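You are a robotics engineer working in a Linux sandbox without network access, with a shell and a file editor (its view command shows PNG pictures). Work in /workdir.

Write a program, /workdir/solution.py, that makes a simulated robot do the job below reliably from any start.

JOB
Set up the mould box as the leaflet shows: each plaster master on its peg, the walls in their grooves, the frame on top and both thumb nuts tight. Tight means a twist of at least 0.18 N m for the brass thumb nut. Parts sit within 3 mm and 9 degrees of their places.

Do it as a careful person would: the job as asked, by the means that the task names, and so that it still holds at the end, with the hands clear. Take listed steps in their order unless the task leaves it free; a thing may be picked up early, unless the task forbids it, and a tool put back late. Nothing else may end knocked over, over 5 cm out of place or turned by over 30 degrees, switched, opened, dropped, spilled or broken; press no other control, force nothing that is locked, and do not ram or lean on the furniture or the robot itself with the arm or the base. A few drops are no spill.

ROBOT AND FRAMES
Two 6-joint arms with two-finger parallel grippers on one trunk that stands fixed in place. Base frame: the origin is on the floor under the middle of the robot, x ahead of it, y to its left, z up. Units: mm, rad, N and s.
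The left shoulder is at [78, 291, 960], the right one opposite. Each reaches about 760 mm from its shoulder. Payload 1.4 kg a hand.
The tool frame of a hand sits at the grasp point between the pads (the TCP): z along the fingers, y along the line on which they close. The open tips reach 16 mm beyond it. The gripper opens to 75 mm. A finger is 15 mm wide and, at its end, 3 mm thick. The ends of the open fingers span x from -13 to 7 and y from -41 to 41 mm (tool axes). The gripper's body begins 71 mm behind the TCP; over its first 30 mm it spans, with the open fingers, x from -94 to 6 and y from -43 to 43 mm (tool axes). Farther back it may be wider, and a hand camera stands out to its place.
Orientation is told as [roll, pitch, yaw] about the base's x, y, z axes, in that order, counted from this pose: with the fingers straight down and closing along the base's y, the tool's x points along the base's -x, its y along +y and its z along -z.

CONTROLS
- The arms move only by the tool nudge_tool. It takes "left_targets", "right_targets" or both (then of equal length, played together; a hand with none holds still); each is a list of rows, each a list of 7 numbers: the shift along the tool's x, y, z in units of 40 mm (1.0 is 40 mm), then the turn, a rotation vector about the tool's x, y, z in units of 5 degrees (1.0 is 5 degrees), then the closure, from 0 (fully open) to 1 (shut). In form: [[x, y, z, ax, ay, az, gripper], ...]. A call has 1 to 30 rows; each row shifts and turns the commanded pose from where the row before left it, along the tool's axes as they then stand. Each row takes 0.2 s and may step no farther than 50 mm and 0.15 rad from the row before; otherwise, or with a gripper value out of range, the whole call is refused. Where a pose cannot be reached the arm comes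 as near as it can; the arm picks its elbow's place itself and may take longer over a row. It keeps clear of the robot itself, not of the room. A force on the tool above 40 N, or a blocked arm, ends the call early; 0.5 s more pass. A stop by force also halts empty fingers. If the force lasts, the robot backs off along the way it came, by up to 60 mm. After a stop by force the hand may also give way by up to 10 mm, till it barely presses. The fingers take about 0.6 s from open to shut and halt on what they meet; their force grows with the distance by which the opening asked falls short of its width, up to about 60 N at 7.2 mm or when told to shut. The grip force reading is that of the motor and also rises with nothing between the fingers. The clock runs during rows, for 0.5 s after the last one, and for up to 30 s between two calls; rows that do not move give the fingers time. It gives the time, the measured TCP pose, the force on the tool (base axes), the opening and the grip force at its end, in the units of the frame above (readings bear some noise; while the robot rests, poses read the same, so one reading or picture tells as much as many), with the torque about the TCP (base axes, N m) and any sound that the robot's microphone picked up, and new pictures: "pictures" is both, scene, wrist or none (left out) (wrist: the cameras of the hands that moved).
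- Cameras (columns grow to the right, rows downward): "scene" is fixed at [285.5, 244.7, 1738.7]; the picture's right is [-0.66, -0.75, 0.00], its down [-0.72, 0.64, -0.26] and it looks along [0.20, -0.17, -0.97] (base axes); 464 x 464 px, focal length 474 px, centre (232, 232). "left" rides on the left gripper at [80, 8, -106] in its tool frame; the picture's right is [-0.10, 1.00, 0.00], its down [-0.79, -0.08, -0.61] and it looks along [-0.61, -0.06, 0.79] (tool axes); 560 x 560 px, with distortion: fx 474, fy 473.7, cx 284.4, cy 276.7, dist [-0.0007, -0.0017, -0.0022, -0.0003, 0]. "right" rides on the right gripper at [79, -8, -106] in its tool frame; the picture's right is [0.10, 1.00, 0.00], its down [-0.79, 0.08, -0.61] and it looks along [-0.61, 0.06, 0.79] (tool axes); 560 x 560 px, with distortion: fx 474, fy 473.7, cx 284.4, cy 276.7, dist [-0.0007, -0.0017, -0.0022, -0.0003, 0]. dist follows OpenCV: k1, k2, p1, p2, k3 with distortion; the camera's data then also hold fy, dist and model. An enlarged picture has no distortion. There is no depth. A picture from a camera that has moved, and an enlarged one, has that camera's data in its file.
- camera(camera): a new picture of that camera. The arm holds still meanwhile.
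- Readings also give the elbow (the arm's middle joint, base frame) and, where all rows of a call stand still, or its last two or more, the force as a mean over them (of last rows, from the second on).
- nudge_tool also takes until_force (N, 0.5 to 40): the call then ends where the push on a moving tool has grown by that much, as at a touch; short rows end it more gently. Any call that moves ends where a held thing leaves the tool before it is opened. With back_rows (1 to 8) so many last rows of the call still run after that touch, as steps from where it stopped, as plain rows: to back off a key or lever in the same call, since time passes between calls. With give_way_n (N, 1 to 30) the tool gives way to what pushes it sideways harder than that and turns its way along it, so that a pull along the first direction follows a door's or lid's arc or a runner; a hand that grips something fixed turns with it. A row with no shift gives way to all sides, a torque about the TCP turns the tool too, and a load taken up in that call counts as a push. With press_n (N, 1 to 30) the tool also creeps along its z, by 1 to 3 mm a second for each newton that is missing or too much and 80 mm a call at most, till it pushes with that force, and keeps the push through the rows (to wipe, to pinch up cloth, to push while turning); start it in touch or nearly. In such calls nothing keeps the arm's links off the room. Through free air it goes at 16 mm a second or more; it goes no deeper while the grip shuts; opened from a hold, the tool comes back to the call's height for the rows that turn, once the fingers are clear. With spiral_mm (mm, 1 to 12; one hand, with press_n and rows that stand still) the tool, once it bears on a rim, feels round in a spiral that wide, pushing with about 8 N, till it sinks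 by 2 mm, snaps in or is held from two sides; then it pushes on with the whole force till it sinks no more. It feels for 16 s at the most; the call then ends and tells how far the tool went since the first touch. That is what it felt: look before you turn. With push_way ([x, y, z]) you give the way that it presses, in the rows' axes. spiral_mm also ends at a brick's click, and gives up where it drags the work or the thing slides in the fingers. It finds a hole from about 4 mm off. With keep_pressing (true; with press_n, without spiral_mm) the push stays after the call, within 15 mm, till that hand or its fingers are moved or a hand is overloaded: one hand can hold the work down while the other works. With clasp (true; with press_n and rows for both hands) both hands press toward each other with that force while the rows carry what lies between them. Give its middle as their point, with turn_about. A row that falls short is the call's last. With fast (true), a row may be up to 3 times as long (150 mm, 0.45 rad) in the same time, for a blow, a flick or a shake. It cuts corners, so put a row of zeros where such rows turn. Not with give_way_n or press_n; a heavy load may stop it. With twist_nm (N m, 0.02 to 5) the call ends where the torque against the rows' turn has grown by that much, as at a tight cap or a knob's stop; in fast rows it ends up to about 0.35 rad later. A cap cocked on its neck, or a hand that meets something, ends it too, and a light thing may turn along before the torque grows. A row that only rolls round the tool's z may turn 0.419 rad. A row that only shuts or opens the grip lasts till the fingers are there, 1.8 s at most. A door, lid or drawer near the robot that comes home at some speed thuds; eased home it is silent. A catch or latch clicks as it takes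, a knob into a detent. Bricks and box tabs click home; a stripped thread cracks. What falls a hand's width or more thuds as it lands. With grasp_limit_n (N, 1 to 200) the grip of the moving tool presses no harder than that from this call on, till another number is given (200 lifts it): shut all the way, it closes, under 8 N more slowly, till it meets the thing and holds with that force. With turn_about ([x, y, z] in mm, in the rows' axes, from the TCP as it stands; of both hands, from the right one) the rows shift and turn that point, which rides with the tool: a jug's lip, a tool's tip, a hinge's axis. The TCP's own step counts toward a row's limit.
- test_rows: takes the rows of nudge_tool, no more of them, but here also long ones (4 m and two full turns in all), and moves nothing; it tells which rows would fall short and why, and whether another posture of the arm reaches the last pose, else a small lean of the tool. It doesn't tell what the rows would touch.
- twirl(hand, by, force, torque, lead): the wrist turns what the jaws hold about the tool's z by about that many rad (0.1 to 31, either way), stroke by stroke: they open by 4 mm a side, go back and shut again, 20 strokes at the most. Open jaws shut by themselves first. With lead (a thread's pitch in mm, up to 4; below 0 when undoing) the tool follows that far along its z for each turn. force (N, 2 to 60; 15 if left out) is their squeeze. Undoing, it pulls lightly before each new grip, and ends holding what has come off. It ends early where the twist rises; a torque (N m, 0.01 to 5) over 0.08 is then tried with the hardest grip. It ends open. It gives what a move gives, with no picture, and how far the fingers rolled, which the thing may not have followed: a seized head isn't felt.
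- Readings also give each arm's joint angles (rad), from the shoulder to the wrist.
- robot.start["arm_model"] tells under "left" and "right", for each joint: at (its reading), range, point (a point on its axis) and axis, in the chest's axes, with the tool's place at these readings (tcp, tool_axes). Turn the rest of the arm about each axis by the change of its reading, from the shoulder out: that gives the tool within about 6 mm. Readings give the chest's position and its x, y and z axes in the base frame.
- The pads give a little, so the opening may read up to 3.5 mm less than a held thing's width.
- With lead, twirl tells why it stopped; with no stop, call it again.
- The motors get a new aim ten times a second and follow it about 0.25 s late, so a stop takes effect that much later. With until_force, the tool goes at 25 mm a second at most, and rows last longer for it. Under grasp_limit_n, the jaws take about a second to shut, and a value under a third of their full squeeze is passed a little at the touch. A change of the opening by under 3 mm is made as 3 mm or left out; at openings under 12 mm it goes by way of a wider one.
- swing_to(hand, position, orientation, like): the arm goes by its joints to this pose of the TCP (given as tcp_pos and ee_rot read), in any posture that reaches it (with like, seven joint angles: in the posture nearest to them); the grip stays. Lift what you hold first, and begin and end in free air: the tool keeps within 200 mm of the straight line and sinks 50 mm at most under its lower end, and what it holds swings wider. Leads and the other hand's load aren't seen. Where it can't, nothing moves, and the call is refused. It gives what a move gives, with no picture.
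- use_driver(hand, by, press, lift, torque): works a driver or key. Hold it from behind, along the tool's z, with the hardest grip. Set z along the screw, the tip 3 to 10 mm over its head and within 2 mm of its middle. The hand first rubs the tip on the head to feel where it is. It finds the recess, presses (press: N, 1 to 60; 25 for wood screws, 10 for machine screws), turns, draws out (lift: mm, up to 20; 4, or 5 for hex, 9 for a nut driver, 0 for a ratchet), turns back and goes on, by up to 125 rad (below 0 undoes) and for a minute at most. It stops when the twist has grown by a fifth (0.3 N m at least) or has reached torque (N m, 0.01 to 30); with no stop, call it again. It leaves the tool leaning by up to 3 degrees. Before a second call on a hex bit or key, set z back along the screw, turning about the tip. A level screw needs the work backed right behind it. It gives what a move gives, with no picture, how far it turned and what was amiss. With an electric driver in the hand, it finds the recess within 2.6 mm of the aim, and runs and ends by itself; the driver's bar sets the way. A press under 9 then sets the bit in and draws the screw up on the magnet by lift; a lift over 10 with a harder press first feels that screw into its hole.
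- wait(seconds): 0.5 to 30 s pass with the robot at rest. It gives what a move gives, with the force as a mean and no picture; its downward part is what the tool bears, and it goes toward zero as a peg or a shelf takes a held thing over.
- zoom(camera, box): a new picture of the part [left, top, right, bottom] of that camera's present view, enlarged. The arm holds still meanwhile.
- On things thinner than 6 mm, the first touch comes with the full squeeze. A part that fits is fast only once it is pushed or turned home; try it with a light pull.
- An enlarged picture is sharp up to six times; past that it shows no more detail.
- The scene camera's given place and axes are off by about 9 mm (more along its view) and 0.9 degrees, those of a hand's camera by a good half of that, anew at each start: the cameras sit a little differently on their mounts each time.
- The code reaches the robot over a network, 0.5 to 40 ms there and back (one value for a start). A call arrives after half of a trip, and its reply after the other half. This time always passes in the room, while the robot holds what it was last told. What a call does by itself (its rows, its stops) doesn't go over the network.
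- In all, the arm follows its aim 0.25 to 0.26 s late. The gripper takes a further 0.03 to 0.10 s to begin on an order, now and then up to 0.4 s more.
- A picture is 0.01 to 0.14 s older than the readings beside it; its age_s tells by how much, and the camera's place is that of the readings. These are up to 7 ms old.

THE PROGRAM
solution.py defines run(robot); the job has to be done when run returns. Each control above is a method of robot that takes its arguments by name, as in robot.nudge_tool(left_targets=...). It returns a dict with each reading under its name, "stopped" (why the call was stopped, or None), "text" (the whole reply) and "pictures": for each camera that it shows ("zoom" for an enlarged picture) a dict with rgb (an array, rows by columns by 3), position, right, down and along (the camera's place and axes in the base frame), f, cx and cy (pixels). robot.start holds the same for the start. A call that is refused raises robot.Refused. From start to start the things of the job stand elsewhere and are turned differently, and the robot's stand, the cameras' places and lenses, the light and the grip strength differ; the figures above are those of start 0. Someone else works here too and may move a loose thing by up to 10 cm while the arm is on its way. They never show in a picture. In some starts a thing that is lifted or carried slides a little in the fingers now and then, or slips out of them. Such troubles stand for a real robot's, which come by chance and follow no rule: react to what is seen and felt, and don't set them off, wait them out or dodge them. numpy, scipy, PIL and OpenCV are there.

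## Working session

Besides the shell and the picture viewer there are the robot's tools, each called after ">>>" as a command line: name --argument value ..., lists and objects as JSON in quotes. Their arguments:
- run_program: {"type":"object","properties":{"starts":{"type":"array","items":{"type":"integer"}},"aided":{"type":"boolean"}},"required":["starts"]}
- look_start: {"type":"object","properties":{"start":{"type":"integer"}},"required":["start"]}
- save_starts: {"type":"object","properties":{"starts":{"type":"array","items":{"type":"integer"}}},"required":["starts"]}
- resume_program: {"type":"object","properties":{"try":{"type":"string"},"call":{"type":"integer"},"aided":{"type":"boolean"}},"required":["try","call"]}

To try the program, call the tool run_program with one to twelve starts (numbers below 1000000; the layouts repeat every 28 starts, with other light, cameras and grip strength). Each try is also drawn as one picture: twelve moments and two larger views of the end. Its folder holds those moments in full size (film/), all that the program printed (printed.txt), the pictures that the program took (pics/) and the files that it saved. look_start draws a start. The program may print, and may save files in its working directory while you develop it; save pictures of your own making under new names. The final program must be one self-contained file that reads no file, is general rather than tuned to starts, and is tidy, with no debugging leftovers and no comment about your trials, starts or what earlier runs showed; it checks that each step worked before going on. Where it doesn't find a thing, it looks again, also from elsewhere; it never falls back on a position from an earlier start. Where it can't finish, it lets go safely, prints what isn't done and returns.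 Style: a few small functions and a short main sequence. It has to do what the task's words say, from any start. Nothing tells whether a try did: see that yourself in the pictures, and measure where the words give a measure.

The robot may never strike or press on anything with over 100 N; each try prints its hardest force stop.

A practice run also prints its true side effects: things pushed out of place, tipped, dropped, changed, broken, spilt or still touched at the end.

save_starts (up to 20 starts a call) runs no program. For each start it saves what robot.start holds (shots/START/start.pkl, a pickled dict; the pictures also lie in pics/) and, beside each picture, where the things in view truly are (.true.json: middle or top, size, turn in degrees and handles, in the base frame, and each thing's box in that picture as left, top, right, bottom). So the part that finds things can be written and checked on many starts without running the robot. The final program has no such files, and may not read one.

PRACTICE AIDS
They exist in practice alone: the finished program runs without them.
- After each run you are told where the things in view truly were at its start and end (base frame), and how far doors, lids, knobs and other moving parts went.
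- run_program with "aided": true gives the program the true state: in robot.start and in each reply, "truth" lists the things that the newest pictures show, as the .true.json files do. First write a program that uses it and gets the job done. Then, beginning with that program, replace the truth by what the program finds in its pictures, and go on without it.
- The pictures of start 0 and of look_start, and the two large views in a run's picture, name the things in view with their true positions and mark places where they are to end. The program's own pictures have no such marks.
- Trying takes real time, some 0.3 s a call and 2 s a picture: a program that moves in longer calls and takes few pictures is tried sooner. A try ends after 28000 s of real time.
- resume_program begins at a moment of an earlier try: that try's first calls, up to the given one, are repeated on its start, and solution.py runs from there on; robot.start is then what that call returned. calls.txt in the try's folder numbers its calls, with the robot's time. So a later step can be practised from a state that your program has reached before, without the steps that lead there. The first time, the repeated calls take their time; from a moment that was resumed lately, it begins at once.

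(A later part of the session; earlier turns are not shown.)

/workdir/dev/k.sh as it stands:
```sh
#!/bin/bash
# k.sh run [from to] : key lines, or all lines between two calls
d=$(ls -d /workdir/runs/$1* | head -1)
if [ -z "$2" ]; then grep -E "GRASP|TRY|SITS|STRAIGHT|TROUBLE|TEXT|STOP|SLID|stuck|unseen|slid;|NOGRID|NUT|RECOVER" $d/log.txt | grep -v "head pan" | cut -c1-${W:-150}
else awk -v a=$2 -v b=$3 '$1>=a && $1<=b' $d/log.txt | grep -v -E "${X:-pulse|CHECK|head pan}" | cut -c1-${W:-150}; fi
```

```bash
cd /workdir && cat src/i_main.py src/h_zz_fallen.py
```

```text
# ---------------------------------------------------------------- the job

MOST_TROUBLES, MOST_REPEATS = 12, 6


def relay(bench, plan):
    expect(plan.arm, "a part is out of reach", Lost)
    pick_up(bench, plan)
    put_down(bench, plan)


def drag(bench, body, planner):
    """Takes the small things out of a body's way and slides it."""
    plan, in_the_way = planner()
    for _ in range(6):
        if in_the_way:
            thing = min(in_the_way, key=lambda t: t.T[0, 3])
            goal = (plan.goal if body is bench.plate else bench.plate.T) @ bench.seat_for(thing)
            relay(bench, relay_plan(bench, thing, goal, [(body.shape, T) for T in slides(body.T, plan.goal)]))
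            plan, in_the_way = planner()
    expect(plan.arm and not in_the_way, f"the {body.name} can't be moved")
    slide(bench, plan, body)


def slide_holder(bench, distance):
    before = bench.holder.T
    drag(bench, bench.holder, lambda: holder_plan(bench, distance))
    bench.pulled -= (inv(before) @ bench.holder.T)[1, 3]


def bring_plate(bench):
    """Slides the plate to where the hands reach it well, unless it stands there."""
    for _ in range(3):
        cost = seating_cost(bench, bench.plate.T, MARGIN / 2)
        if cost < bench.station_cost + 3 or cost < station_plan(bench)[0].cost + 0.5:
            bench.station_cost = min(cost, HOPELESS / 2)
            return
        drag(bench, bench.plate, lambda: station_plan(bench))


def unblock(bench, thing):
    """Moves what keeps the hands from a thing."""
    def free_without(*others):
        return cheapest(ways(bench, thing, thing.T, FETCHING_GRIPS, without=others)).cost < HOPELESS

    near = sorted((t for t in bench.small() if t is not thing), key=lambda t: norm(gap(t.T, thing.T)[:2]))
    for count in (1, 2):
        if near and free_without(*near[:count]):
            goal = bench.plate.T @ bench.seat_for(near[0])
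            return relay(bench, relay_plan(bench, near[0], goal, [(PLATE, thing.T), (HOLDER, thing.T)]))
    walls = bench.riders(bench.holder)
    expect(len(walls) > 1 and free_without(bench.holder, *walls, *near), f"the {thing.name} is out of reach", Lost)
    slide_holder(bench, -max(holder_too_far(bench), 60))


def fetch(bench, shape, seat):
    """Brings a part of this shape within reach of one grip from its seat, and returns that plan."""
    parts = [t for t in bench.loose(shape) if t.found]
    parts = [t for t in parts if t.base is None] or parts
    expect(parts, "a part can't be found", Lost)
    if shape is SHORT_WALL and len(parts) == 1 and parts[0].base is bench.holder and bench.pulled > 15:
        slide_holder(bench, bench.pulled)
    if shape is SHORT_WALL and bench.pulled > 15:
        parts = [max(parts, key=lambda t: t.T[0, 3])]
    for _ in range(5):
        plan = cheapest(direct_plan(bench, t, bench.plate.T @ seat) for t in parts)
        if plan.cost < (HOPELESS if shape is FRAME else 5):
            break
        detour = relay_plan(bench, plan.thing, bench.plate.T @ seat)
        if holder_too_far(bench) > 25 and plan.thing.base is bench.holder:
            slide_holder(bench, -holder_too_far(bench))
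        elif plan.cost > HOPELESS and not detour.arm:
            unblock(bench, plan.thing)
        elif plan.cost > HOPELESS or shape in SMALL_SHAPES and detour.cost < plan.cost:
            relay(bench, detour)
        else:
            break
    plan = cheapest(direct_plan(bench, t, bench.plate.T @ seat) for t in parts)
    expect(plan.cost < HOPELESS, f"the {plan.thing.name} is out of reach")
    return plan


def stand_load(bench, arm):
    """Puts what a hand holds on a free spot, the frame on its rest if it can, or else back where it was taken from."""
    thing = bench.load(arm)
    goal = bench.plate.T @ bench.seat_for(thing)
    held = held_plan(bench, arm, goal)._replace(cost=0, goal=np.eye(4))
    if thing.shape in SMALL_SHAPES:
        plan = righting_plan(bench, thing, [held])
    else:
        laid = [held._replace(cost=HOPELESS, goal=U) for U in LAID if thing.shape in WALLS]
        plan = cheapest(relays(bench, thing, goal, [held, *laid]))
    on_rest = held_plan(bench, arm, raised(bench.rest.T, REST_TOP))
    if thing is bench.frame and on_rest.cost < HOPELESS:
        plan = on_rest
    put_down(bench, plan if plan.arm else held_plan(bench, arm, thing.source))


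def clear_hand(bench, arm, keep_load):
    """Lifts a hand out of whatever it was doing, and stands a load that it may not keep."""
    thing = bench.load(arm)
    if thing and arm.width < thing.width - 3:
        thing.put(NOWHERE)
    if not bench.load(arm) and arm.width < JAW - 2:
        arm.ease()
        arm.grip(min(arm.width + 12, JAW))
    arm.go(raised(arm.tool, max(TABLE + 130 - arm.tool[2, 3], 0)), 14)
    if bench.load(arm) and not keep_load:
        stand_load(bench, arm)


def fill_seat(bench, shape, seat):
    """Seats the part that a hand still holds, or else fetches one."""
    for arm in filter(bench.load, bench.arms):
        plan = held_plan(bench, arm, bench.plate.T @ seat)
        if plan.thing.shape is shape and plan.cost < HOPELESS:
            return seat_part(bench, plan, seat)
        stand_load(bench, arm)
    for wall in filter(lies, bench.loose()):
        return raise_wall(bench, wall)
    for thing in (t for t in bench.small() if t.base is None):
        stand_up(bench, thing)
    if not any(t.shape is LONG_WALL for t in bench.riders(bench.plate)):
        bring_plate(bench)
    plan = fetch(bench, shape, seat)
    pick_up(bench, plan)
    checkpoint(bench, "picked " + plan.thing.name)  #dbg
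    seat_part(bench, plan, seat)


def assemble(bench):
    """Fills the seats in the leaflet's order and tightens the nuts."""
    while bench.open_seats():
        fill_seat(bench, *bench.open_seats()[0])
        checkpoint(bench, "seated")  #dbg
    tighten(bench)


def over_plate(bench, thing):
    return room_beside(PLATE, bench.plate.T, at(thing.T, thing.shape.skin)).min() < -2


def work(bench):
    """Assembles the box, beginning with a look round, and looks round again whenever a thing is lost."""
    failed_at, lost, repeats = [], True, 0
    while len(failed_at) < MOST_TROUBLES and repeats < MOST_REPEATS:
        try:
            for arm in bench.arms if failed_at else ():
                clear_hand(bench, arm, repeats % 2)
            if lost:
                look_for_fallen(bench, bench.survey())
                lost = False
                checkpoint(bench, "survey")  #dbg
            if not any(t.base in bench.arms or over_plate(bench, t) for t in bench.loose()):
                keep_upright(bench, None)
            return assemble(bench)
        except bench.setbacks as trouble:
            note("TROUBLE", repr(trouble))  #dbg
            checkpoint(bench, "trouble")  #dbg
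            print(f"Trying again: {trouble}.")
            failed_at.append(len(bench.open_seats()))
            repeats = failed_at.count(failed_at[-1])
            lost = lost or isinstance(trouble, Lost) or repeats > 1
            for arm in bench.arms:
                arm.failed.append(arm.sent_to)


def finish(bench):
    """Takes the hands away and tells what isn't done."""
    for arm in bench.arms:
        with contextlib.suppress(*bench.setbacks):
            clear_hand(bench, arm, False)
            bench.park(arm)
    undone = [f"the {t.name} is not in its place" for t in bench.loose()]
    undone += ["a thumb nut is not tight" for nut in bench.all_of(NUT) if nut.twist < TIGHT]
    print("Not done: " + "; ".join(undone) + "." if undone else "The mould box is set up.")


def run(robot):
    robot = Spy(robot)  #dbg
    bench = Bench(robot)
    work(bench)
    finish(bench)
    note("END", robot.t)  #dbg


# ---------------------------------------------------------------- fallen things

EXTENTS = {WALL_BLOCK: (38, 13, 19), DOUBLE_STEP: (25, 25, 22), COLUMN: (21, 21, 24), FLOOR: (25, 25, 12),
           NUT: (27, 27, 15)}
UPRIGHT, UPSIDE_DOWN = [np.eye(4)], [spun(0, np.pi), spun(1, np.pi)]
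ON_SIDE = [spun(axis, way * np.pi / 2) for axis in (0, 1) for way in (1, -1)]
CUBE_TURNS = [pose(R=R) for R in Rotation.create_group("O").as_matrix()]
FINE_STEPS = np.array(list(itertools.product(np.arange(-9, 10, 3.0), repeat=3)))
LAID = pose((0, 22, 3)) @ spun(0, np.pi / 2) @ HALF_TURNS
FACES = {wall: [(wall, np.eye(4), (0, 10, 19)), (slab(wall.size[0], 22), LAID[0], (0, 10, 20, 34, 48))]
         for wall in WALLS}
FACES[FRAME] = [(FRAME, np.eye(4), (0, 8, 16, 32, 52, 62))]
TILTS = [np.eye(4), *(spun(axis, angle) for axis in (0, 1) for angle in (-0.6, -0.25, 0.25, 0.6))]
FREELY = (4, 4, 4, 0.2, 0.2, 0.2)


def corners_of(shape):
    return shape.middle + CORNERS * EXTENTS[shape] / 2


def pinches(bench, thing):
    """The ways to take a small thing across one of its axes, from all round it and at three depths."""
    points, axes = bench.points(thing), zip(EXTENTS[thing.shape], (spun(2, np.pi / 2), np.eye(4), spun(0, np.pi / 2)))
    for (width, axis), angle, flip, short in itertools.product(axes, np.arange(36) * np.pi / 18, (0, np.pi), (0, 4, 8)):
        held = pose(thing.shape.middle) @ axis @ spun(1, angle) @ spun(2, flip) @ pose(-PAD - UP * short)
        T = thing.T @ held
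        for arm in bench.arms if T[2, 2] < -0.6 and abs(T[2, 1]) < 0.6 else ():
            cost, g = effort(arm, T, width + 12, points), Grip(held, held, width, 16, 0)
            if cost < HOPELESS:
                yield Plan(cost + short / 4 + 3 * abs(T[2, 1]), thing, arm, g, thing.T, None)


def postures(picks, rests):
    """The picks with each pose over a spot from which their thing comes to one of the rests."""
    for pick, rest, short in itertools.product(picks, rests, (0, -0.17, 0.17, -0.35, 0.35)):
        shape, held = pick.thing.shape, pick.grip.held
        U = rest @ pose(R=rot(held[:3, 1] * short)) @ pose(-shape.middle)
        tool = U @ held
        if tool[2, 2] < -0.75 and abs(tool[2, 1]) < 0.3:
            lowest = min(at(U, corners_of(shape))[:, 2].min(), at(tool, TIPS)[:, 2].min() - 2)
            yield pick._replace(cost=pick.cost + 9 * abs(short) + 3 * (1 + tool[2, 2]), goal=raised(U, -lowest))


def righting_plan(bench, thing, picks):
    """The best way to put a small thing on a free spot: on its foot, or else where it can be tipped from its side."""
    points, goal = bench.points(thing), bench.plate.T @ bench.seat_for(thing)

    def with_tipping(plan):
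        middle, yaw = (*plan.goal[:2, 3], TABLE + 12), np.arctan2(plan.goal[1, 2], plan.goal[0, 2])
        tools = [downward(middle, yaw + turn, lean) @ pose(-PAD) for turn, lean in ((np.pi, 0.7), (0, -0.6))]
        return plan._replace(cost=plan.cost + min(effort(arm, T, 45, points) for arm in bench.arms for T in tools))

    for rests in (UPRIGHT, ON_SIDE, UPSIDE_DOWN):
        plans = list(relays(bench, thing, goal, sorted(postures(picks, rests), key=lambda pick: pick.cost)[:12]))
        if plans:
            return cheapest(map(with_tipping, plans) if rests is ON_SIDE else plans)
    return cheapest([])


def look_closely(bench, thing, point):
    """Pictures of a thing at a point from near by, from sides as different as the free hands reach."""
    points, solids, options, chosen = bench.points(), bench.solids(thing), [], []
    for arm, yaw, lean, back in itertools.product(bench.arms, np.arange(-6, 7) * 0.45, (0, 0.3, 0.6), (70, 120, 180)):
        T = downward(point, yaw, lean) @ pose(-UP * back)
        eye = (T @ arm.mount)[:3, 3]
        if not bench.load(arm) and arm.slack(T) > 10 and clearance(points, T, JAW) > 20:
            blocked = hidden(eye, point + CORNERS * 5, solids).mean()
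            options.append((arm, T, (eye - point) / norm(eye - point), back / 300 + blocked + abs(lean - 0.3) / 5))
    for _ in range(min(4, len(options))):
        chosen.append(max(options, key=lambda o: min([norm(o[2] - c[2]) for c in chosen] + [0.8]) - o[3]))
    views = []
    for arm, T, _, _ in sorted(chosen, key=lambda o: (o[0].side, yaw_of(o[1]))):
        come_over(bench, arm, raised(T, -55))
        views.append(bench.look(arm))
    return views


def socket_shows(T, views, solids):
    """Above zero if a master's socket shows where pose T has it, below zero if it ought to but doesn't."""
    points = at(T, np.c_[np.r_[ring(2, 8), ring(5.6, 8)], np.zeros(16)])
    facing = [v for v in views if (T[:3, 3] - v.T[:3, 3]) @ T[:3, 2] > 0.2 * norm(T[:3, 3] - v.T[:3, 3])]
    greys = [sample(v.rgb, v.project(points)).mean(1) for v in facing if v.shows(points, solids).all()]
    return np.mean([np.clip(1 - grey[:8].mean() / grey[8:].mean(), 0, 0.4) - 0.15 for grey in greys] or [0])


def find_lying(shape, point, views, solids):
    """The pose and the score of a small thing that lies any way up near a point."""
    centred = pose(shape.middle)

    def refined(T):
        T, score = fit(shape, T, views, FREELY, 3, solids, T @ centred)
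        return T, score - max(TABLE - 2.5 - at(T, shape.edges[:, 0])[:, 2].min(), 0) / 10

    poses = [pose(point) @ spun(2, yaw) @ spun(0, tilt) @ spun(2, turn) @ inv(centred)
             for tilt in np.arange(7) * np.pi / 6 for turn in np.arange(0, shape.period - 0.01, np.pi / 2)
             for yaw in np.arange(0, 2 * np.pi if 0 < tilt < 3 else min(shape.period, np.pi / 2), np.pi / 12)]
    likely = sorted((stands_out(shape, T, FINE_STEPS, views, solids) for T in poses), key=lambda found: -found[1])[:16]
    T = best(refined(T) for T, _ in likely)[0]
    fits = [refined(T @ centred @ turn @ inv(centred)) for turn in CUBE_TURNS]
    return best((T, score + 0.03 * T[2, 2] + (shape is not NUT) * socket_shows(T, views, solids))
                for T, score in fits if score > best(fits)[1] - 0.08)


def unexplained(bench, thing, view):
    """How much each pixel has a thing's colour, unless it shows a known thing of like colour."""
    red, _, blue = np.moveaxis(view.smooth, -1, 0)
    grey, yellow = view.smooth.min(2), (red - blue) / (red + blue + 14)
    if thing.shape is NUT:
        likeness, alike = (yellow - 0.38) / 0.17, (BRASS,)
    elif thing.shape.colours is BLUE:
        likeness, alike = (-yellow - 0.12) / 0.12, (BLUE,)
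    else:
        mat = sample(grey, view.project(view.lines * [1, 1, 0] + UP * MAT)) if len(view.lines) else 255
        likeness, alike = (grey / min(3 * np.median(mat), 250) - 0.62) / 0.38, (PLASTER, METAL)
    likeness = likeness.clip(0, 1).astype("f4")
    known = [at(t.T, middle + CORNERS * (half + 2)) for t in bench.things
             if t is not thing and t.found and any(t.shape.colours is c for c in alike)
             for middle, half in t.shape.boxes]
    for points in [bench.fixed, *known]:
        cv2.fillConvexPoly(likeness, cv2.convexHull(view.project(points).astype("i4")), 0)
    return likeness


def colour_map(colours, z):
    """For each cell at height z, how well the views agree on a colour; they are given with their pictures of it."""
    points, total, weights = np.dstack([MAP, np.full(MAP.shape[:2], z)]), 0, 1e-6
    for view, colour in colours.items():
        pixels = view.project(points)
        weight = sample(view.clear, pixels) / norm(points - view.T[:3, 3]) ** 2
        total, weights = total + weight * sample(colour, pixels), weights + weight
    return total / weights


def likely_spots(bench, thing, views, allowed):
    """Points at which the views agree on a blob of a small thing's colour, on the table or on top of other things."""
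    tops = np.full(MAP.shape[:2], TABLE)
    for t in (t for t in bench.things if t is not thing):
        for middle, half in t.shape.boxes:
            tops = np.maximum(tops, (at(t.T, middle)[2] + abs(t.T[2, :3]) @ half) * under(t.T, middle, half))
    heights, supports = TABLE + np.array([8, 15, 22, 29, 36, 45, 66]), cv2.dilate(tops, np.ones((9, 9)))
    colours, scores = {view: unexplained(bench, thing, view) for view in views}, []
    for z in heights:
        share = colour_map(colours, z)
        blob = cv2.GaussianBlur(share, (0, 0), 2.5) - cv2.GaussianBlur(share, (0, 0), 12)
        scores.append(blob * allowed * (z > tops + 3) * (z < supports + 18))
    scores = np.array(scores)
    note("  spots", [(*(MAP[p] - [-12, 15]).round().tolist(), heights[scores[(..., *p)].argmax()].item(), round(scores[(..., *p)].max().item(), 2)) for p in peaks(scores.max(0), 3, 26)])  #dbg
    score, height = scores.max(0), heights[scores.argmax(0)]
    return [np.r_[MAP[p], height[p]] for p in peaks(score, 3, 26) if score[p] > 0.08]


def fit_freely(bench, thing, T, views, reach):
    middle = pose(at(T, thing.shape.middle))
    return fit(thing.shape, T, views, (8, 8, 8, 0.25, 0.25, 0.15), reach, bench.solids(thing), middle)


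def likely_pose(bench, thing, views):
    """The pose of the frame or a wall that fits the views best: on the table or on other things, level or tilted."""
    colours, fits = {view: unexplained(bench, thing, view) for view in views}, []
    inner = np.concatenate([middle + (skin([0 * half, half]) * [0.8, 0.8, 0.8]) for middle, half in thing.shape.boxes])
    alike = [(t.shape, t.T) for t in bench.things if t is not thing and t.shape.colours is thing.shape.colours]
    allowed, blur = bench.anywhere() & ~covered(alike, 3), thing.shape.size[1] / 2 + 5
    for shape, place, heights in FACES[thing.shape]:
        shares = (cv2.GaussianBlur(colour_map(colours, TABLE + z + shape.size[2]), (0, 0), blur) for z in heights)
        levels = [find_flat(shape, views, TABLE + z, allowed * share)[0][0] for z, share in zip(heights, shares)]
        for level, tilt in itertools.product(levels, TILTS):
            near, middle = nearest_views(views, level, 4), level @ pose(shape.middle)
            T, score = fit_freely(bench, thing, middle @ tilt @ inv(middle) @ level @ place, near, 8)
            share = np.mean([sample(colours[view], view.project(at(T, inner))) for view in near] or [0])
            fits.append((T, score * min(share + 0.3, 1)))
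    FITS[:] = sorted(fits, key=lambda found: -found[1])  #dbg
    note("  likely", [(*(at(T, thing.shape.middle) - [-12.3, 15.3, 0]).round().tolist(), round(s, 2)) for T, s in FITS[:4]])  #dbg
    return best(fits)[0]


def inspect_large(bench, thing, views):
    """Finds how the frame or a wall lies, and makes sure from near by."""
    thing.put(likely_pose(bench, thing, views))
    views = look_closely(bench, thing, at(thing.T, thing.shape.middle)) + nearest_views(views, thing.T, 2)
    guesses = thing.T, likely_pose(bench, thing, views)
    T, score = best(fit_freely(bench, thing, U, views, 5) for guess in guesses for U in guess @ HALF_TURNS)
    lowest = at(T, thing.shape.skin)[:, 2].min()
    thing.put(raised(T, max(TABLE - lowest, 0)) if score > SEEN else NOWHERE)
    note("INSPECT", thing.name, score, "tilt", np.degrees(np.arccos(T[2, 2])), at(T, thing.shape.middle) - [-12.3, 15.3, 0], lowest, versus(Thing(thing.name, thing.shape, T)))  #dbg
    for view in views: show(view, [(thing.shape, T)], bench.solids(thing))  #dbg


def inspect(bench, thing, spot):
    """Looks from near by how a small thing lies at a spot; tells whether it does."""
    views, solids = look_closely(bench, thing, spot), bench.solids(thing)
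    spots = views and likely_spots(bench, thing, views, norm(MAP - spot[:2]) < 40)
    T, score = find_lying(thing.shape, spots[0], views, solids) if spots else (NOWHERE, 0)
    note("INSPECT", thing.name, spot, score, "tilt", np.degrees(np.arccos(T[2, 2])), at(T, thing.shape.middle) - [-12.3, 15.3, 0], versus(Thing(thing.name, thing.shape, T)))  #dbg
    for view in views: show(view, [(thing.shape, T)], solids)  #dbg
    if score > SEEN:
        thing.put(levelled(T, TABLE) if stands(T) else T)
    return score > SEEN


def stands(T):
    return T[2, 2] > 0.99 and T[2, 3] < TABLE + 2.5


def look_for_fallen(bench, views):
    """Looks closely for the parts that didn't show, and at those like the one that was handled last."""
    for thing in bench.loose():
        if thing.base is None and (thing.shape is bench.handled or not thing.found):
            if thing.shape in SMALL_SHAPES:
                any(inspect(bench, thing, spot) for spot in likely_spots(bench, thing, views, bench.anywhere()))
            else:
                inspect_large(bench, thing, views)


def stand_up(bench, thing):
    """Tips a small thing from face to face till it stands on the table."""
    for tips in itertools.count():
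        if not stands(thing.T):
            expect(inspect(bench, thing, at(thing.T, thing.shape.middle)), f"the {thing.name} rolled away", Lost)
        if stands(thing.T):
            return thing.put(levelled(thing.T, TABLE))
        expect(tips < 6, f"the {thing.name} will not stand upright")
        plan = relay_plan(bench, thing, bench.plate.T @ bench.seat_for(thing)) if thing.T[2, 2] > 0.95 else cheapest([])
        relay(bench, plan if plan.arm else righting_plan(bench, thing, list(pinches(bench, thing))))
```

```bash
cd /workdir && W=190 dev/k.sh 050_start125 130 320 | head -230; ls runs/050_start125/
```

```text
130  VIEW 36  (0,0.3,-0.1)
130  load double step (0,0,0) (0,0,0) ncc 0.68 0.68 T[-0.2,1.1,0.1 y-0 t0]
130  sight plate (0,0,0) (0,0,0) s 0.83 T[-0.7,1.0,0.0 y0 t0]
135   before (-0.5,0.4,7.8) (-0.1,0.1,0.1)
136  go (-0.7,-0.5,0.4) (-2,0,3,-6,0,0)
136   landed (0.1,0.9,0.1) (0,-0.2,0.1) 5.83
137  VIEW 37  (-0.4,-0.8,-0.1)
137  load double step (0,0,0) (0,0,0) ncc 0.65 0.65 T[-0.3,1.0,0.1 y0 t0]
137  sight plate (0,0,0) (0,0,0) s 0.83 T[-0.7,0.9,0.0 y0 t0]
137   TRY 0 double step (0.4,0,0.1) (-0.1,-0.2,0) depth 5.85 F (-1.4,-0.1,-0.1)
138  go (-0.4,0.3,-3.7) (-1,-10,-1,8,-3,0)
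138   down (0.5,0.1,-0.3) (-0.1,-0.2,0) F (-1,0,1.8)
140  grip 31.3 -> 30.7 0.0
141  go (0.8,-0.7,1.3) (0,3,0,2,0,-1)
141 SEATED double step
142  VIEW 38  (0.2,0.2,0)
142  sight plate (0,0,0) (0,0,0) s 0.86 T[-0.7,1.0,0.0 y0 t0]
142  sight double step (0.1,-0.5,0.2) (0.1,0,0) s 0.71 T[-0.5,0.8,0.2 y0 t0]
142   SITS double step True (0.4,-0.2,0.2) (0.1,0.1,0) T[-0.5,0.8,0.2 y0 t0]
142 GRASP column left cost 17.31 at (691.9,15.3) lean 0.95 to (440,212)
144 left carry (683,21,823) h 834.06 room 20.83 miss (-3.7,0.8,-12.2)
145  VIEW 39  (-0.7,-0.3,-1.6)
145  sight column (0.1,-0.7,0) (0,0,0) s 0.94 T[0.3,0.3,0.0 y8 t0]
146  go (-1.2,0.1,-6.1) (0,-19,22,-13,1,0)
149  VIEW 40  (-0.1,-0.4,0.2)
149  sight column (0.6,-0.5,0) (0,0,0.1) s 0.81 T[0.9,-0.2,0.0 y8 t0]
152  go (-3.7,1.5,-16.2) (0,-27,7,-2,-1,-1)
156  grip 0 -> 19.8 25.0
156   grasp miss (-5.5,0.3,-1.1) (0,-0.2,0)
157  VIEW 41  (-33.7,5.3,1.1)
157  sight column (-0.3,0.1,-0.6) (0.1,0.1,0) s 0.8 T[-32.9,4.1,2.0 y8 t0]
158  go (8.9,-4,13.4) (0,1,31,0,0,0)
159  VIEW 42  (-2.3,-4.8,-1.7)
159  load column (0,0,0) (0,0,0) ncc 0.88 0.88 T[-36.4,0.5,0.5 y8 t2]
161 left carry (430,220,790) h 796.11 room 17.79 miss (-1,-0.3,-2.3)
162  VIEW 43  (-4.9,-2.3,-27.8)
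162  load column (0,0,0.5) (0,0,0) ncc 0.53 0.52 T[-102.3,-0.4,1.3 y8 t1]
163  go (-1.3,0.1,-2.8) (1,-6,4,-9,5,3)
165  VIEW 44  (-1.8,1.4,7.7)
165  load column (0,0,0) (0,0,0) ncc 0.77 0.77 T[-99.9,-0.2,-0.1 y8 t0]
166  go (-5.9,2.4,-7.1) (0,-9,-2,-16,-7,6)
166   put at height 5.92 tilt 1.59
167  go (-6,2.4,-9.4) (0,-20,0,-9,-7,6)
167   put at height 5.8 tilt 1.63
169  grip 36.3 -> 36.0 0.1
170  go (0.9,-0.3,-0.8) (0,-4,6,-4,0,0)
170 GRASP column left cost 1.26 at (443.4,210.4) lean 0.0 to (332.9,80.7)
172 left carry (444,211,817) h 810.6 room 20.36 miss (0.7,-0.6,0.1)
173  VIEW 45  (-14.5,-7.1,54.3)
173  sight column (-0.3,0.4,0) (0,0,0) s 0.21 T[-102.6,0.5,0.0 y8 t0]
173 TROUBLE Lost('the column is not where it was')
174  go (0.1,0,-0.1) (0,0,0,0,0,0)
175  go (-0.6,-0.2,-0.6) (1,0,-3,1,0,0)
178 left carry (260,110,990) h 871.23 room 25.0 miss (0.9,0.8,-1.4)
179  VIEW 46  (-10.2,-20.5,14.7)
181 left carry (340,220,1020) h 1006.11 room 25.0 miss (1.6,-0.4,-0.9)
182  VIEW 47  (-8.3,20.7,6.9)
184 left carry (340,330,990) h 990.0 room 25.0 miss (-0.5,0.9,0.9)
185  VIEW 48  (4.8,13.4,-0.4)
187 left carry (420,165,1020) h 988.69 room 25.0 miss (-2.7,0.3,-1.9)
188  VIEW 49  (-21.2,-7.9,-19.8)
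190 left carry (520,165,990) h 990.0 room 25.0 miss (5.6,-1.7,-1.2)
191  VIEW 50  (-20.3,13.3,-13.8)
193  EASE (-2,2,4,10,-1,0)
193 left carry (520,385,990) h 977.39 room 25.0 miss (-0.2,-1.8,-8.9)
194  VIEW 51  (-5.9,13.5,1.8)
196  EASE (0,0,-11,2,1,0)
197  VIEW 52  (14.4,8.1,11)
198  go (-9.6,-1.7,1.1) (0,-15,28,-64,0,2)
198 left carry (420,385,990) h 990.0 room 25.0 miss (-9.6,-1.7,1.1)
199  VIEW 53  (12.1,1.8,6.2)
201 left carry (260,275,990) h 990.0 room 25.0 miss (-8.8,-0.8,-2.6)
202  VIEW 54  (19.4,0.9,46.3)
204 left carry (280,385,990) h 990.0 room 25.0 miss (1.2,0.9,1)
205  VIEW 55  (14.8,7.9,-11.7)
205 left mount (0.2,0.1,-0.1)
207 left carry (270,380,960) h 960.0 room 25.0 miss (1.3,0.3,-1.6)
210 right carry (260,-110,990) h 961.72 room 25.0 miss (0.6,-1.8,1.6)
211  VIEW 56  (2.9,-1,-0.4)
213 right carry (340,-220,1020) h 988.0 room 25.0 miss (0,-0.1,-2.1)
214  VIEW 57  (-0.8,1.8,1.4)
216 right carry (340,-330,990) h 990.0 room 25.0 miss (0.6,-0.1,1.3)
217  VIEW 58  (0.3,1,0.3)
219 right carry (420,-165,1020) h 989.04 room 25.0 miss (1.5,0.8,0.2)
220  VIEW 59  (0.3,0.1,0)
222 right carry (520,-165,990) h 990.0 room 25.0 miss (0.5,-0.7,-3.3)
223  VIEW 60  (-0.5,0,-0.5)
225 right carry (520,-385,990) h 990.0 room 25.0 miss (1.7,0.2,4.6)
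226  VIEW 61  (-0.5,-0.4,0.4)
228 right carry (420,-385,990) h 985.79 room 25.0 miss (1.9,-0.8,0)
229  VIEW 62  (1,3.4,4.3)
231 right carry (260,-275,990) h 990.0 room 25.0 miss (0.5,0.1,-2.3)
232  VIEW 63  (-1.4,2.9,-8)
234 right carry (280,-385,990) h 984.28 room 25.0 miss (0.3,2,1)
235  VIEW 64  (-1,-4.5,-0.7)
235 right mount (-0.3,0.1,0.2)
235  there? plate (-51.4,-0.1,0) 0.51
235  there? frame (0,0,0) 0.97
235  there? holder (-54.4,-0.5,0) 0.45
235  there? long wall (2.4,1.2,0) 0.25
235  there? long wall (2.1,3.1,0) 0.37
235  there? short wall (0.9,1.7,0) 0.43
235  there? short wall (0.6,1.5,0) 0.31
235  found column 0.64 T[-52.1,2.8,0.0 y-13 t0]
235  found floor square 0.52 T[-52.6,2.9,0.0 y1 t0]
235  found thumb nut 0.59 T[-51.4,1.3,0.5 y12 t0]
235  found thumb nut 0.79 T[-51.3,1.3,0.5 y-6 t0]
235   likely [(544.0, 387.0, 776.0, 0.43), (540.0, 378.0, 782.0, 0.41), (570.0, 399.0, 744.0, 0.4), (531.0, 370.0, 792.0, np.float32(0.39))]
237 right carry (270,-380,960) h 960.0 room 25.0 miss (0.7,-1.3,-0.5)
239  EASE (1,0,-15,7,0,0)
239 left carry (527,423,843) h 842.53 room 24.12 miss (-4.4,2.8,-5.6)
240  VIEW 65  (-26.9,-12.2,-20)
242 left carry (507,433,833) h 828.17 room 19.07 miss (4.1,0.5,5.1)
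243  VIEW 66 NOGRID (0,0,0)
243  anchor 0.0 (0,0,0)
245 left carry (511,402,843) h 840.37 room 18.35 miss (1,-0.5,3)
246  VIEW 67  (9.6,-1.2,2.8)
248  EASE (0,0,22,-7,0,1)
248 left carry (527,382,843) h 842.41 room 21.8 miss (8.6,-0.2,6.5)
249  VIEW 68  (-5.4,-7.2,-2.3)
249   likely [(544.0, 383.0, 768.0, np.float32(0.34)), (544.0, 383.0, 768.0, np.float32(0.34)), (544.0, 383.0, 768.0, np.float32(0.34)), (462.0, 283.0, 786.0, np.float32(0.32))]
249 INSPECT long wall 0.46 tilt 0.22 (545.5,383.3,767.1) 744.99 T[-9.5,6.3,0.1 y0 t0]
249   likely [(413.0, 389.0, 777.0, np.float32(0.34)), (501.0, 378.0, 767.0, np.float32(0.33)), (501.0, 378.0, 767.0, np.float32(0.33)), (501.0, 378.0, 767.0, np.float32(0.33))]
251 left carry (396,424,844) h 833.75 room 15.04 miss (-0.9,0.9,0.4)
252  VIEW 69  (-20.7,22.5,8.1)
254 left carry (380,404,844) h 844.22 room 24.59 miss (1.3,-0.8,2.4)
255  VIEW 70  (11.6,-11.5,3.2)
257 left carry (396,384,844) h 844.22 room 16.15 miss (-0.5,-0.5,-1.6)
258  VIEW 71  (-0.7,-9.5,-1.8)
260 left carry (401,404,847) h 844.01 room 22.86 miss (0,0.3,-1.6)
261  VIEW 72  (-6.5,21.1,-0.7)
261   likely [(494.0, 382.0, 768.0, np.float32(0.47)), (494.0, 382.0, 768.0, np.float32(0.45)), (494.0, 382.0, 768.0, np.float32(0.45)), (453.0, 378.0, 767.0, np.float32(0.38))]
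261 INSPECT long wall 0.41 tilt 0.49 (494.7,382.7,767.5) 745.1 T[-60.3,5.7,0.5 y0 t0]
261   likely [(459.0, 372.0, 767.0, 0.68), (459.0, 373.0, 770.0, 0.64), (459.0, 372.0, 767.0, 0.64), (459.0, 373.0, 769.0, 0.63)]
264 left carry (442,408,834) h 834.02 room 23.19 miss (0.6,-0.9,-1.9)
265  VIEW 73  (-18,-17.3,-6.4)
267 left carry (426,388,834) h 829.56 room 18.21 miss (2.2,-1.8,2.1)
268  VIEW 74  (9.7,-5.1,3.6)
270 left carry (411,371,825) h 824.92 room 25.0 miss (0.2,-0.8,0.3)
271  VIEW 75  (23,2.3,-2.8)
273 left carry (442,368,834) h 821.88 room 13.48 miss (1.5,3.4,-0.7)
274  VIEW 76  (-19.4,-14.1,5.1)
274   likely [(455.0, 361.0, 768.0, 0.51), (455.0, 361.0, 768.0, 0.5), (457.0, 361.0, 768.0, 0.5), (457.0, 361.0, 768.0, 0.5)]
274 INSPECT short wall 0.36 tilt 6.13 (457.2,361.1,767.7) 745.37 T[-14.8,-5.9,0.7 y-0 t0]
274   likely [(459.0, 372.0, 767.0, 0.68), (459.0, 373.0, 770.0, 0.64), (459.0, 372.0, 767.0, 0.64), (459.0, 373.0, 769.0, 0.63)]
276 left carry (442,408,834) h 834.02 room 22.54 miss (-0.4,1.7,-1.4)
277  VIEW 77  (-15.1,16.8,-4.8)
279 left carry (426,388,834) h 830.58 room 23.0 miss (2.4,-1.1,1.4)
280  VIEW 78  (15.6,-6.9,5.6)
282 left carry (411,371,825) h 824.92 room 25.0 miss (0.5,-0.3,-0.1)
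283  VIEW 79  (24.2,2.9,-2.2)
285 left carry (442,368,834) h 822.84 room 13.74 miss (0,2.6,-0.1)
286  VIEW 80  (-18.4,-13.3,4.4)
286   likely [(456.0, 361.0, 768.0, 0.54), (456.0, 361.0, 768.0, 0.54), (456.0, 361.0, 768.0, 0.54), (456.0, 361.0, 768.0, 0.54)]
286 INSPECT short wall 0.39 tilt 2.41 (455.8,361,767.6) 745.37 T[-16.2,-6.0,0.6 y-0 t0]
286   spots [(510.0, 195.0, 755.0, 0.55), (510.0, -107.0, 755.0, 0.45), (506.0, -59.0, 755.0, 0.41)]
288  EASE (0,0,18,-6,0,0)
288 left carry (503,230,822) h 821.87 room 25.0 miss (5.6,-1.7,5.2)
289  VIEW 81  (10.3,-1.6,-13.6)
291 left carry (479,219,822) h 803.04 room 25.0 miss (0.7,-1.5,2.9)
292  VIEW 82  (-26.3,-6.2,4.6)
294 left carry (485,194,822) h 821.87 room 25.0 miss (-0.2,-1.5,0.6)
295  VIEW 83  (22.5,0.2,-5.1)
297 left carry (498,210,825) h 816.25 room 25.0 miss (4.5,0.2,1.7)
298  VIEW 84  (12.4,6.4,1.6)
298   spots [(504.0, 191.0, 755.0, 0.54), (514.0, 215.0, 748.0, 0.16), (472.0, 195.0, 748.0, 0.12)]
298 INSPECT column (498,210,755) 0.63 tilt 0.28 (506.7,196.7,752.2) T[-51.3,1.7,0.2 y-9 t0]
298 GRASP column left cost 3.2 at (494.4,212) lean 0.0 to (281.5,80.6)
300 left carry (494,213,817) h 817.0 room 25.0 miss (-1,-1.4,-1.2)
301  VIEW 85  (-18.8,-6.8,-3.4)
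301  sight column (-0.5,0,0) (0,0,0) s 0.9 T[-51.8,1.7,0.0 y-9 t0]
302  go (6,-2,-5) (0,-81,141,-72,-1,-5)
306  VIEW 86  (3.8,-2.6,1.3)
306  sight column (0.6,-0.5,0) (0,0,0.5) s 0.92 T[-51.2,1.2,0.0 y-9 t0]
311  go (4.7,-0.6,3) (0,-49,111,-68,-2,-2)
313  grip 0 -> 20.1 24.5
313   grasp miss (0.9,-0.6,0.7) (1,0.9,-0.3)
314  VIEW 87  (-0.3,0.5,-2.3)
314  sight column (0.6,-1.1,1.8) (-0.2,-0.1,0) s 0.69 T[-50.5,1.2,-0.6 y-9 t0]
315  go (-3.3,0.9,-10.3) (0,-26,8,0,-1,0)
316  VIEW 88  (-3.1,0.9,1.5)
316  load column (0,0,-0.5) (0,0,0) ncc 0.71 0.7 T[-51.1,1.2,-0.3 y-9 t1]
318 left carry (280,80,811) h 820.02 room 22.46 miss (5,-9.1,10.9)
319  VIEW 89  (4.3,17.6,3.2)
319  load column (0,0,-1.5) (0,0,0) ncc 0.44 0.41 T[-102.0,52.2,-2.7 y-10 t1]
319  sight plate (-14.7,-2.3,0) (0,0,-1.9) s 0.24 T[-64.9,1.6,0.0 y0 t0]
319 TROUBLE Lost('the plate is not where it was')
320  go (-0.8,-0.2,-3.6) (-1,-8,-3,8,1,-1)
calls.txt
ck_110.pkl
ck_124.pkl
ck_142.pkl
ck_173.pkl
ck_298.pkl
ck_316.pkl
ck_319.pkl
ck_539.pkl
ck_551.pkl
ck_62.pkl
ck_92.pkl
film
film.png
log.txt
moves.pkl
o020_49.pkl
o021_52.pkl
o022_55.pkl
o023_58.pkl
o024_61.pkl
o025_64.pkl
o026_67.pkl
o027_71.pkl
o027_72.pkl
o028_75.pkl
o028_76.pkl
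o029_79.pkl
o029_80.pkl
o030_83.pkl
o030_84.pkl
o031_88.pkl
o032_91.pkl
o033_94.pkl
o034_97.pkl
o035_101.pkl
o035_102.pkl
o036_105.pkl
o036_106.pkl
o037_109.pkl
o037_110.pkl
o038_113.pkl
o038_114.pkl
o039_118.pkl
o040_121.pkl
o041_124.pkl
o042_127.pkl
o043_130.pkl
o044_133.pkl
o045_136.pkl
o053_188.pkl
o054_203.pkl
o054_217.pkl
o054_231.pkl
o055_202.pkl
o055_216.pkl
o055_230.pkl
o057_189.pkl
o065_184.pkl
o066_185.pkl
o067_186.pkl
o068_187.pkl
o069_198.pkl
o070_199.pkl
o071_200.pkl
o072_201.pkl
o073_212.pkl
o074_213.pkl
o075_214.pkl
o076_215.pkl
o077_226.pkl
o078_227.pkl
o079_228.pkl
o080_229.pkl
o081_240.pkl
o082_241.pkl
o083_242.pkl
o084_243.pkl
o085_247.pkl
o086_250.pkl
o087_253.pkl
o088_256.pkl
o089_260.pkl
o089_261.pkl
o090_265.pkl
o091_268.pkl
o098_317.pkl
o098_331.pkl
o098_345.pkl
o098_359.pkl
o100_318.pkl
o100_332.pkl
o100_346.pkl
o100_360.pkl
o110_313.pkl
o111_314.pkl
o112_315.pkl
o113_316.pkl
o114_327.pkl
o115_328.pkl
o116_329.pkl
o117_330.pkl
o118_341.pkl
o119_342.pkl
o120_343.pkl
o121_344.pkl
o122_355.pkl
o123_356.pkl
o124_357.pkl
o125_358.pkl
o126_369.pkl
o127_370.pkl
o128_371.pkl
o129_372.pkl
o130_381.pkl
o131_382.pkl
o132_383.pkl
o133_384.pkl
o134_393.pkl
o135_394.pkl
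o136_395.pkl
o137_396.pkl
o138_405.pkl
o139_406.pkl
o140_407.pkl
o141_408.pkl
o142_417.pkl
o143_418.pkl
o144_419.pkl
o145_420.pkl
o146_429.pkl
o147_430.pkl
o148_431.pkl
o149_432.pkl
o150_443.pkl
o151_444.pkl
o153_445.pkl
o154_446.pkl
o155_456.pkl
o156_457.pkl
o157_458.pkl
o158_459.pkl
pics
printed.txt
solution.py
v000.pkl
v000.png
v001.pkl
v001.png
v002.pkl
v002.png
v003.pkl
v003.png
v004.pkl
v004.png
v005.pkl
v005.png
v006.pkl
v006.png
v007.pkl
v007.png
v008.pkl
v008.png
v009.pkl
v009.png
v010.pkl
v010.png
v011.pkl
v011.png
v012.pkl
v012.png
v013.pkl
v013.png
v014.pkl
v014.png
v015.pkl
v015.png
v016.pkl
v016.png
v017.pkl
v017.png
v018.pkl
v018.png
v019.pkl
v019.png
v020.pkl
v020.png
v021.pkl
v021.png
v022.pkl
v022.png
v023.pkl
v023.png
v024.pkl
v024.png
v025.pkl
v025.png
v026.pkl
v026.png
v027.pkl
v027.png
v028.pkl
v028.png
v029.pkl
v029.png
v030.pkl
v030.png
v031.pkl
v031.png
v032.pkl
v032.png
v033.pkl
v033.png
v034.pkl
v034.png
v035.pkl
v035.png
v036.pkl
v036.png
v037.pkl
v037.png
v038.pkl
v038.png
v039.pkl
v039.png
v040.pkl
v040.png
v041.pkl
v041.png
v042.pkl
v042.png
v043.pkl
v043.png
v044.pkl
v044.png
v045.pkl
v045.png
v046.pkl
v046.png
v047.pkl
v047.png
v048.pkl
v048.png
v049.pkl
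v049.png
v050.pkl
v050.png
v051.pkl
v051.png
v052.pkl
v052.png
v053.pkl
v053.png
v054.pkl
v054.png
v055.pkl
v055.png
v056.pkl
v056.png
v057.pkl
v057.png
v058.pkl
v058.png
v059.pkl
v059.png
v060.pkl
v060.png
v061.pkl
v061.png
v062.pkl
v062.png
v063.pkl
v063.png
v064.pkl
v064.png
v065.pkl
v065.png
v066.pkl
v066.png
v067.pkl
v067.png
v068.pkl
v068.png
v069.pkl
v069.png
v070.pkl
v070.png
v071.pkl
v071.png
v072.pkl
v072.png
v073.pkl
v073.png
v074.pkl
v074.png
v075.pkl
v075.png
v076.pkl
v076.png
v077.pkl
v077.png
v078.pkl
v078.png
v079.pkl
v079.png
v080.pkl
v080.png
v081.pkl
v081.png
v082.pkl
v082.png
v083.pkl
v083.png
v084.pkl
v084.png
v085.pkl
v085.png
v086.pkl
v086.png
v087.pkl
v087.png
v088.pkl
v088.png
v089.pkl
v089.png
v090.pkl
v090.png
v091.pkl
v091.png
v092.pkl
v092.png
v093.pkl
v093.png
v094.pkl
v094.png
v095.pkl
v095.png
v096.pkl
v096.png
v097.pkl
v097.png
v098.pkl
v098.png
v099.pkl
v099.png
v100.pkl
v100.png
v101.pkl
v101.png
v102.pkl
v102.png
v103.pkl
v103.png
v104.pkl
v104.png
v105.pkl
v105.png
v106.pkl
v106.png
v107.pkl
v107.png
v108.pkl
v108.png
v109.pkl
v109.png
v110.pkl
v110.png
v111.pkl
v111.png
v112.pkl
v112.png
v113.pkl
v113.png
v114.pkl
v114.png
v115.pkl
v115.png
v116.pkl
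v116.png
v117.pkl
v117.png
v118.pkl
v118.png
v119.pkl
v119.png
v120.pkl
v120.png
v121.pkl
v121.png
v122.pkl
v122.png
v123.pkl
v123.png
v124.pkl
v124.png
v125.pkl
v125.png
v126.pkl
v126.png
v127.pkl
v127.png
v128.pkl
v128.png
v129.pkl
v129.png
v130.pkl
v130.png
v131.pkl
v131.png
v132.pkl
v132.png
v133.pkl
v133.png
v134.pkl
v134.png
v135.pkl
v135.png
v136.pkl
v136.png
v137.pkl
v137.png
v138.pkl
v138.png
v139.pkl
v139.png
v140.pkl
v140.png
v141.pkl
v141.png
v142.pkl
v142.png
v143.pkl
v143.png
v144.pkl
v144.png
v145.pkl
v145.png
v146.pkl
v146.png
v147.pkl
v147.png
v148.pkl
v148.png
v149.pkl
v149.png
v150.pkl
v150.png
v151.pkl
v151.png
v152.pkl
v152.png
v153.pkl
v153.png
v154.pkl
v154.png
v155.pkl
v155.png
v156.pkl
v156.png
v157.pkl
v157.png
v158.pkl
v158.png
```

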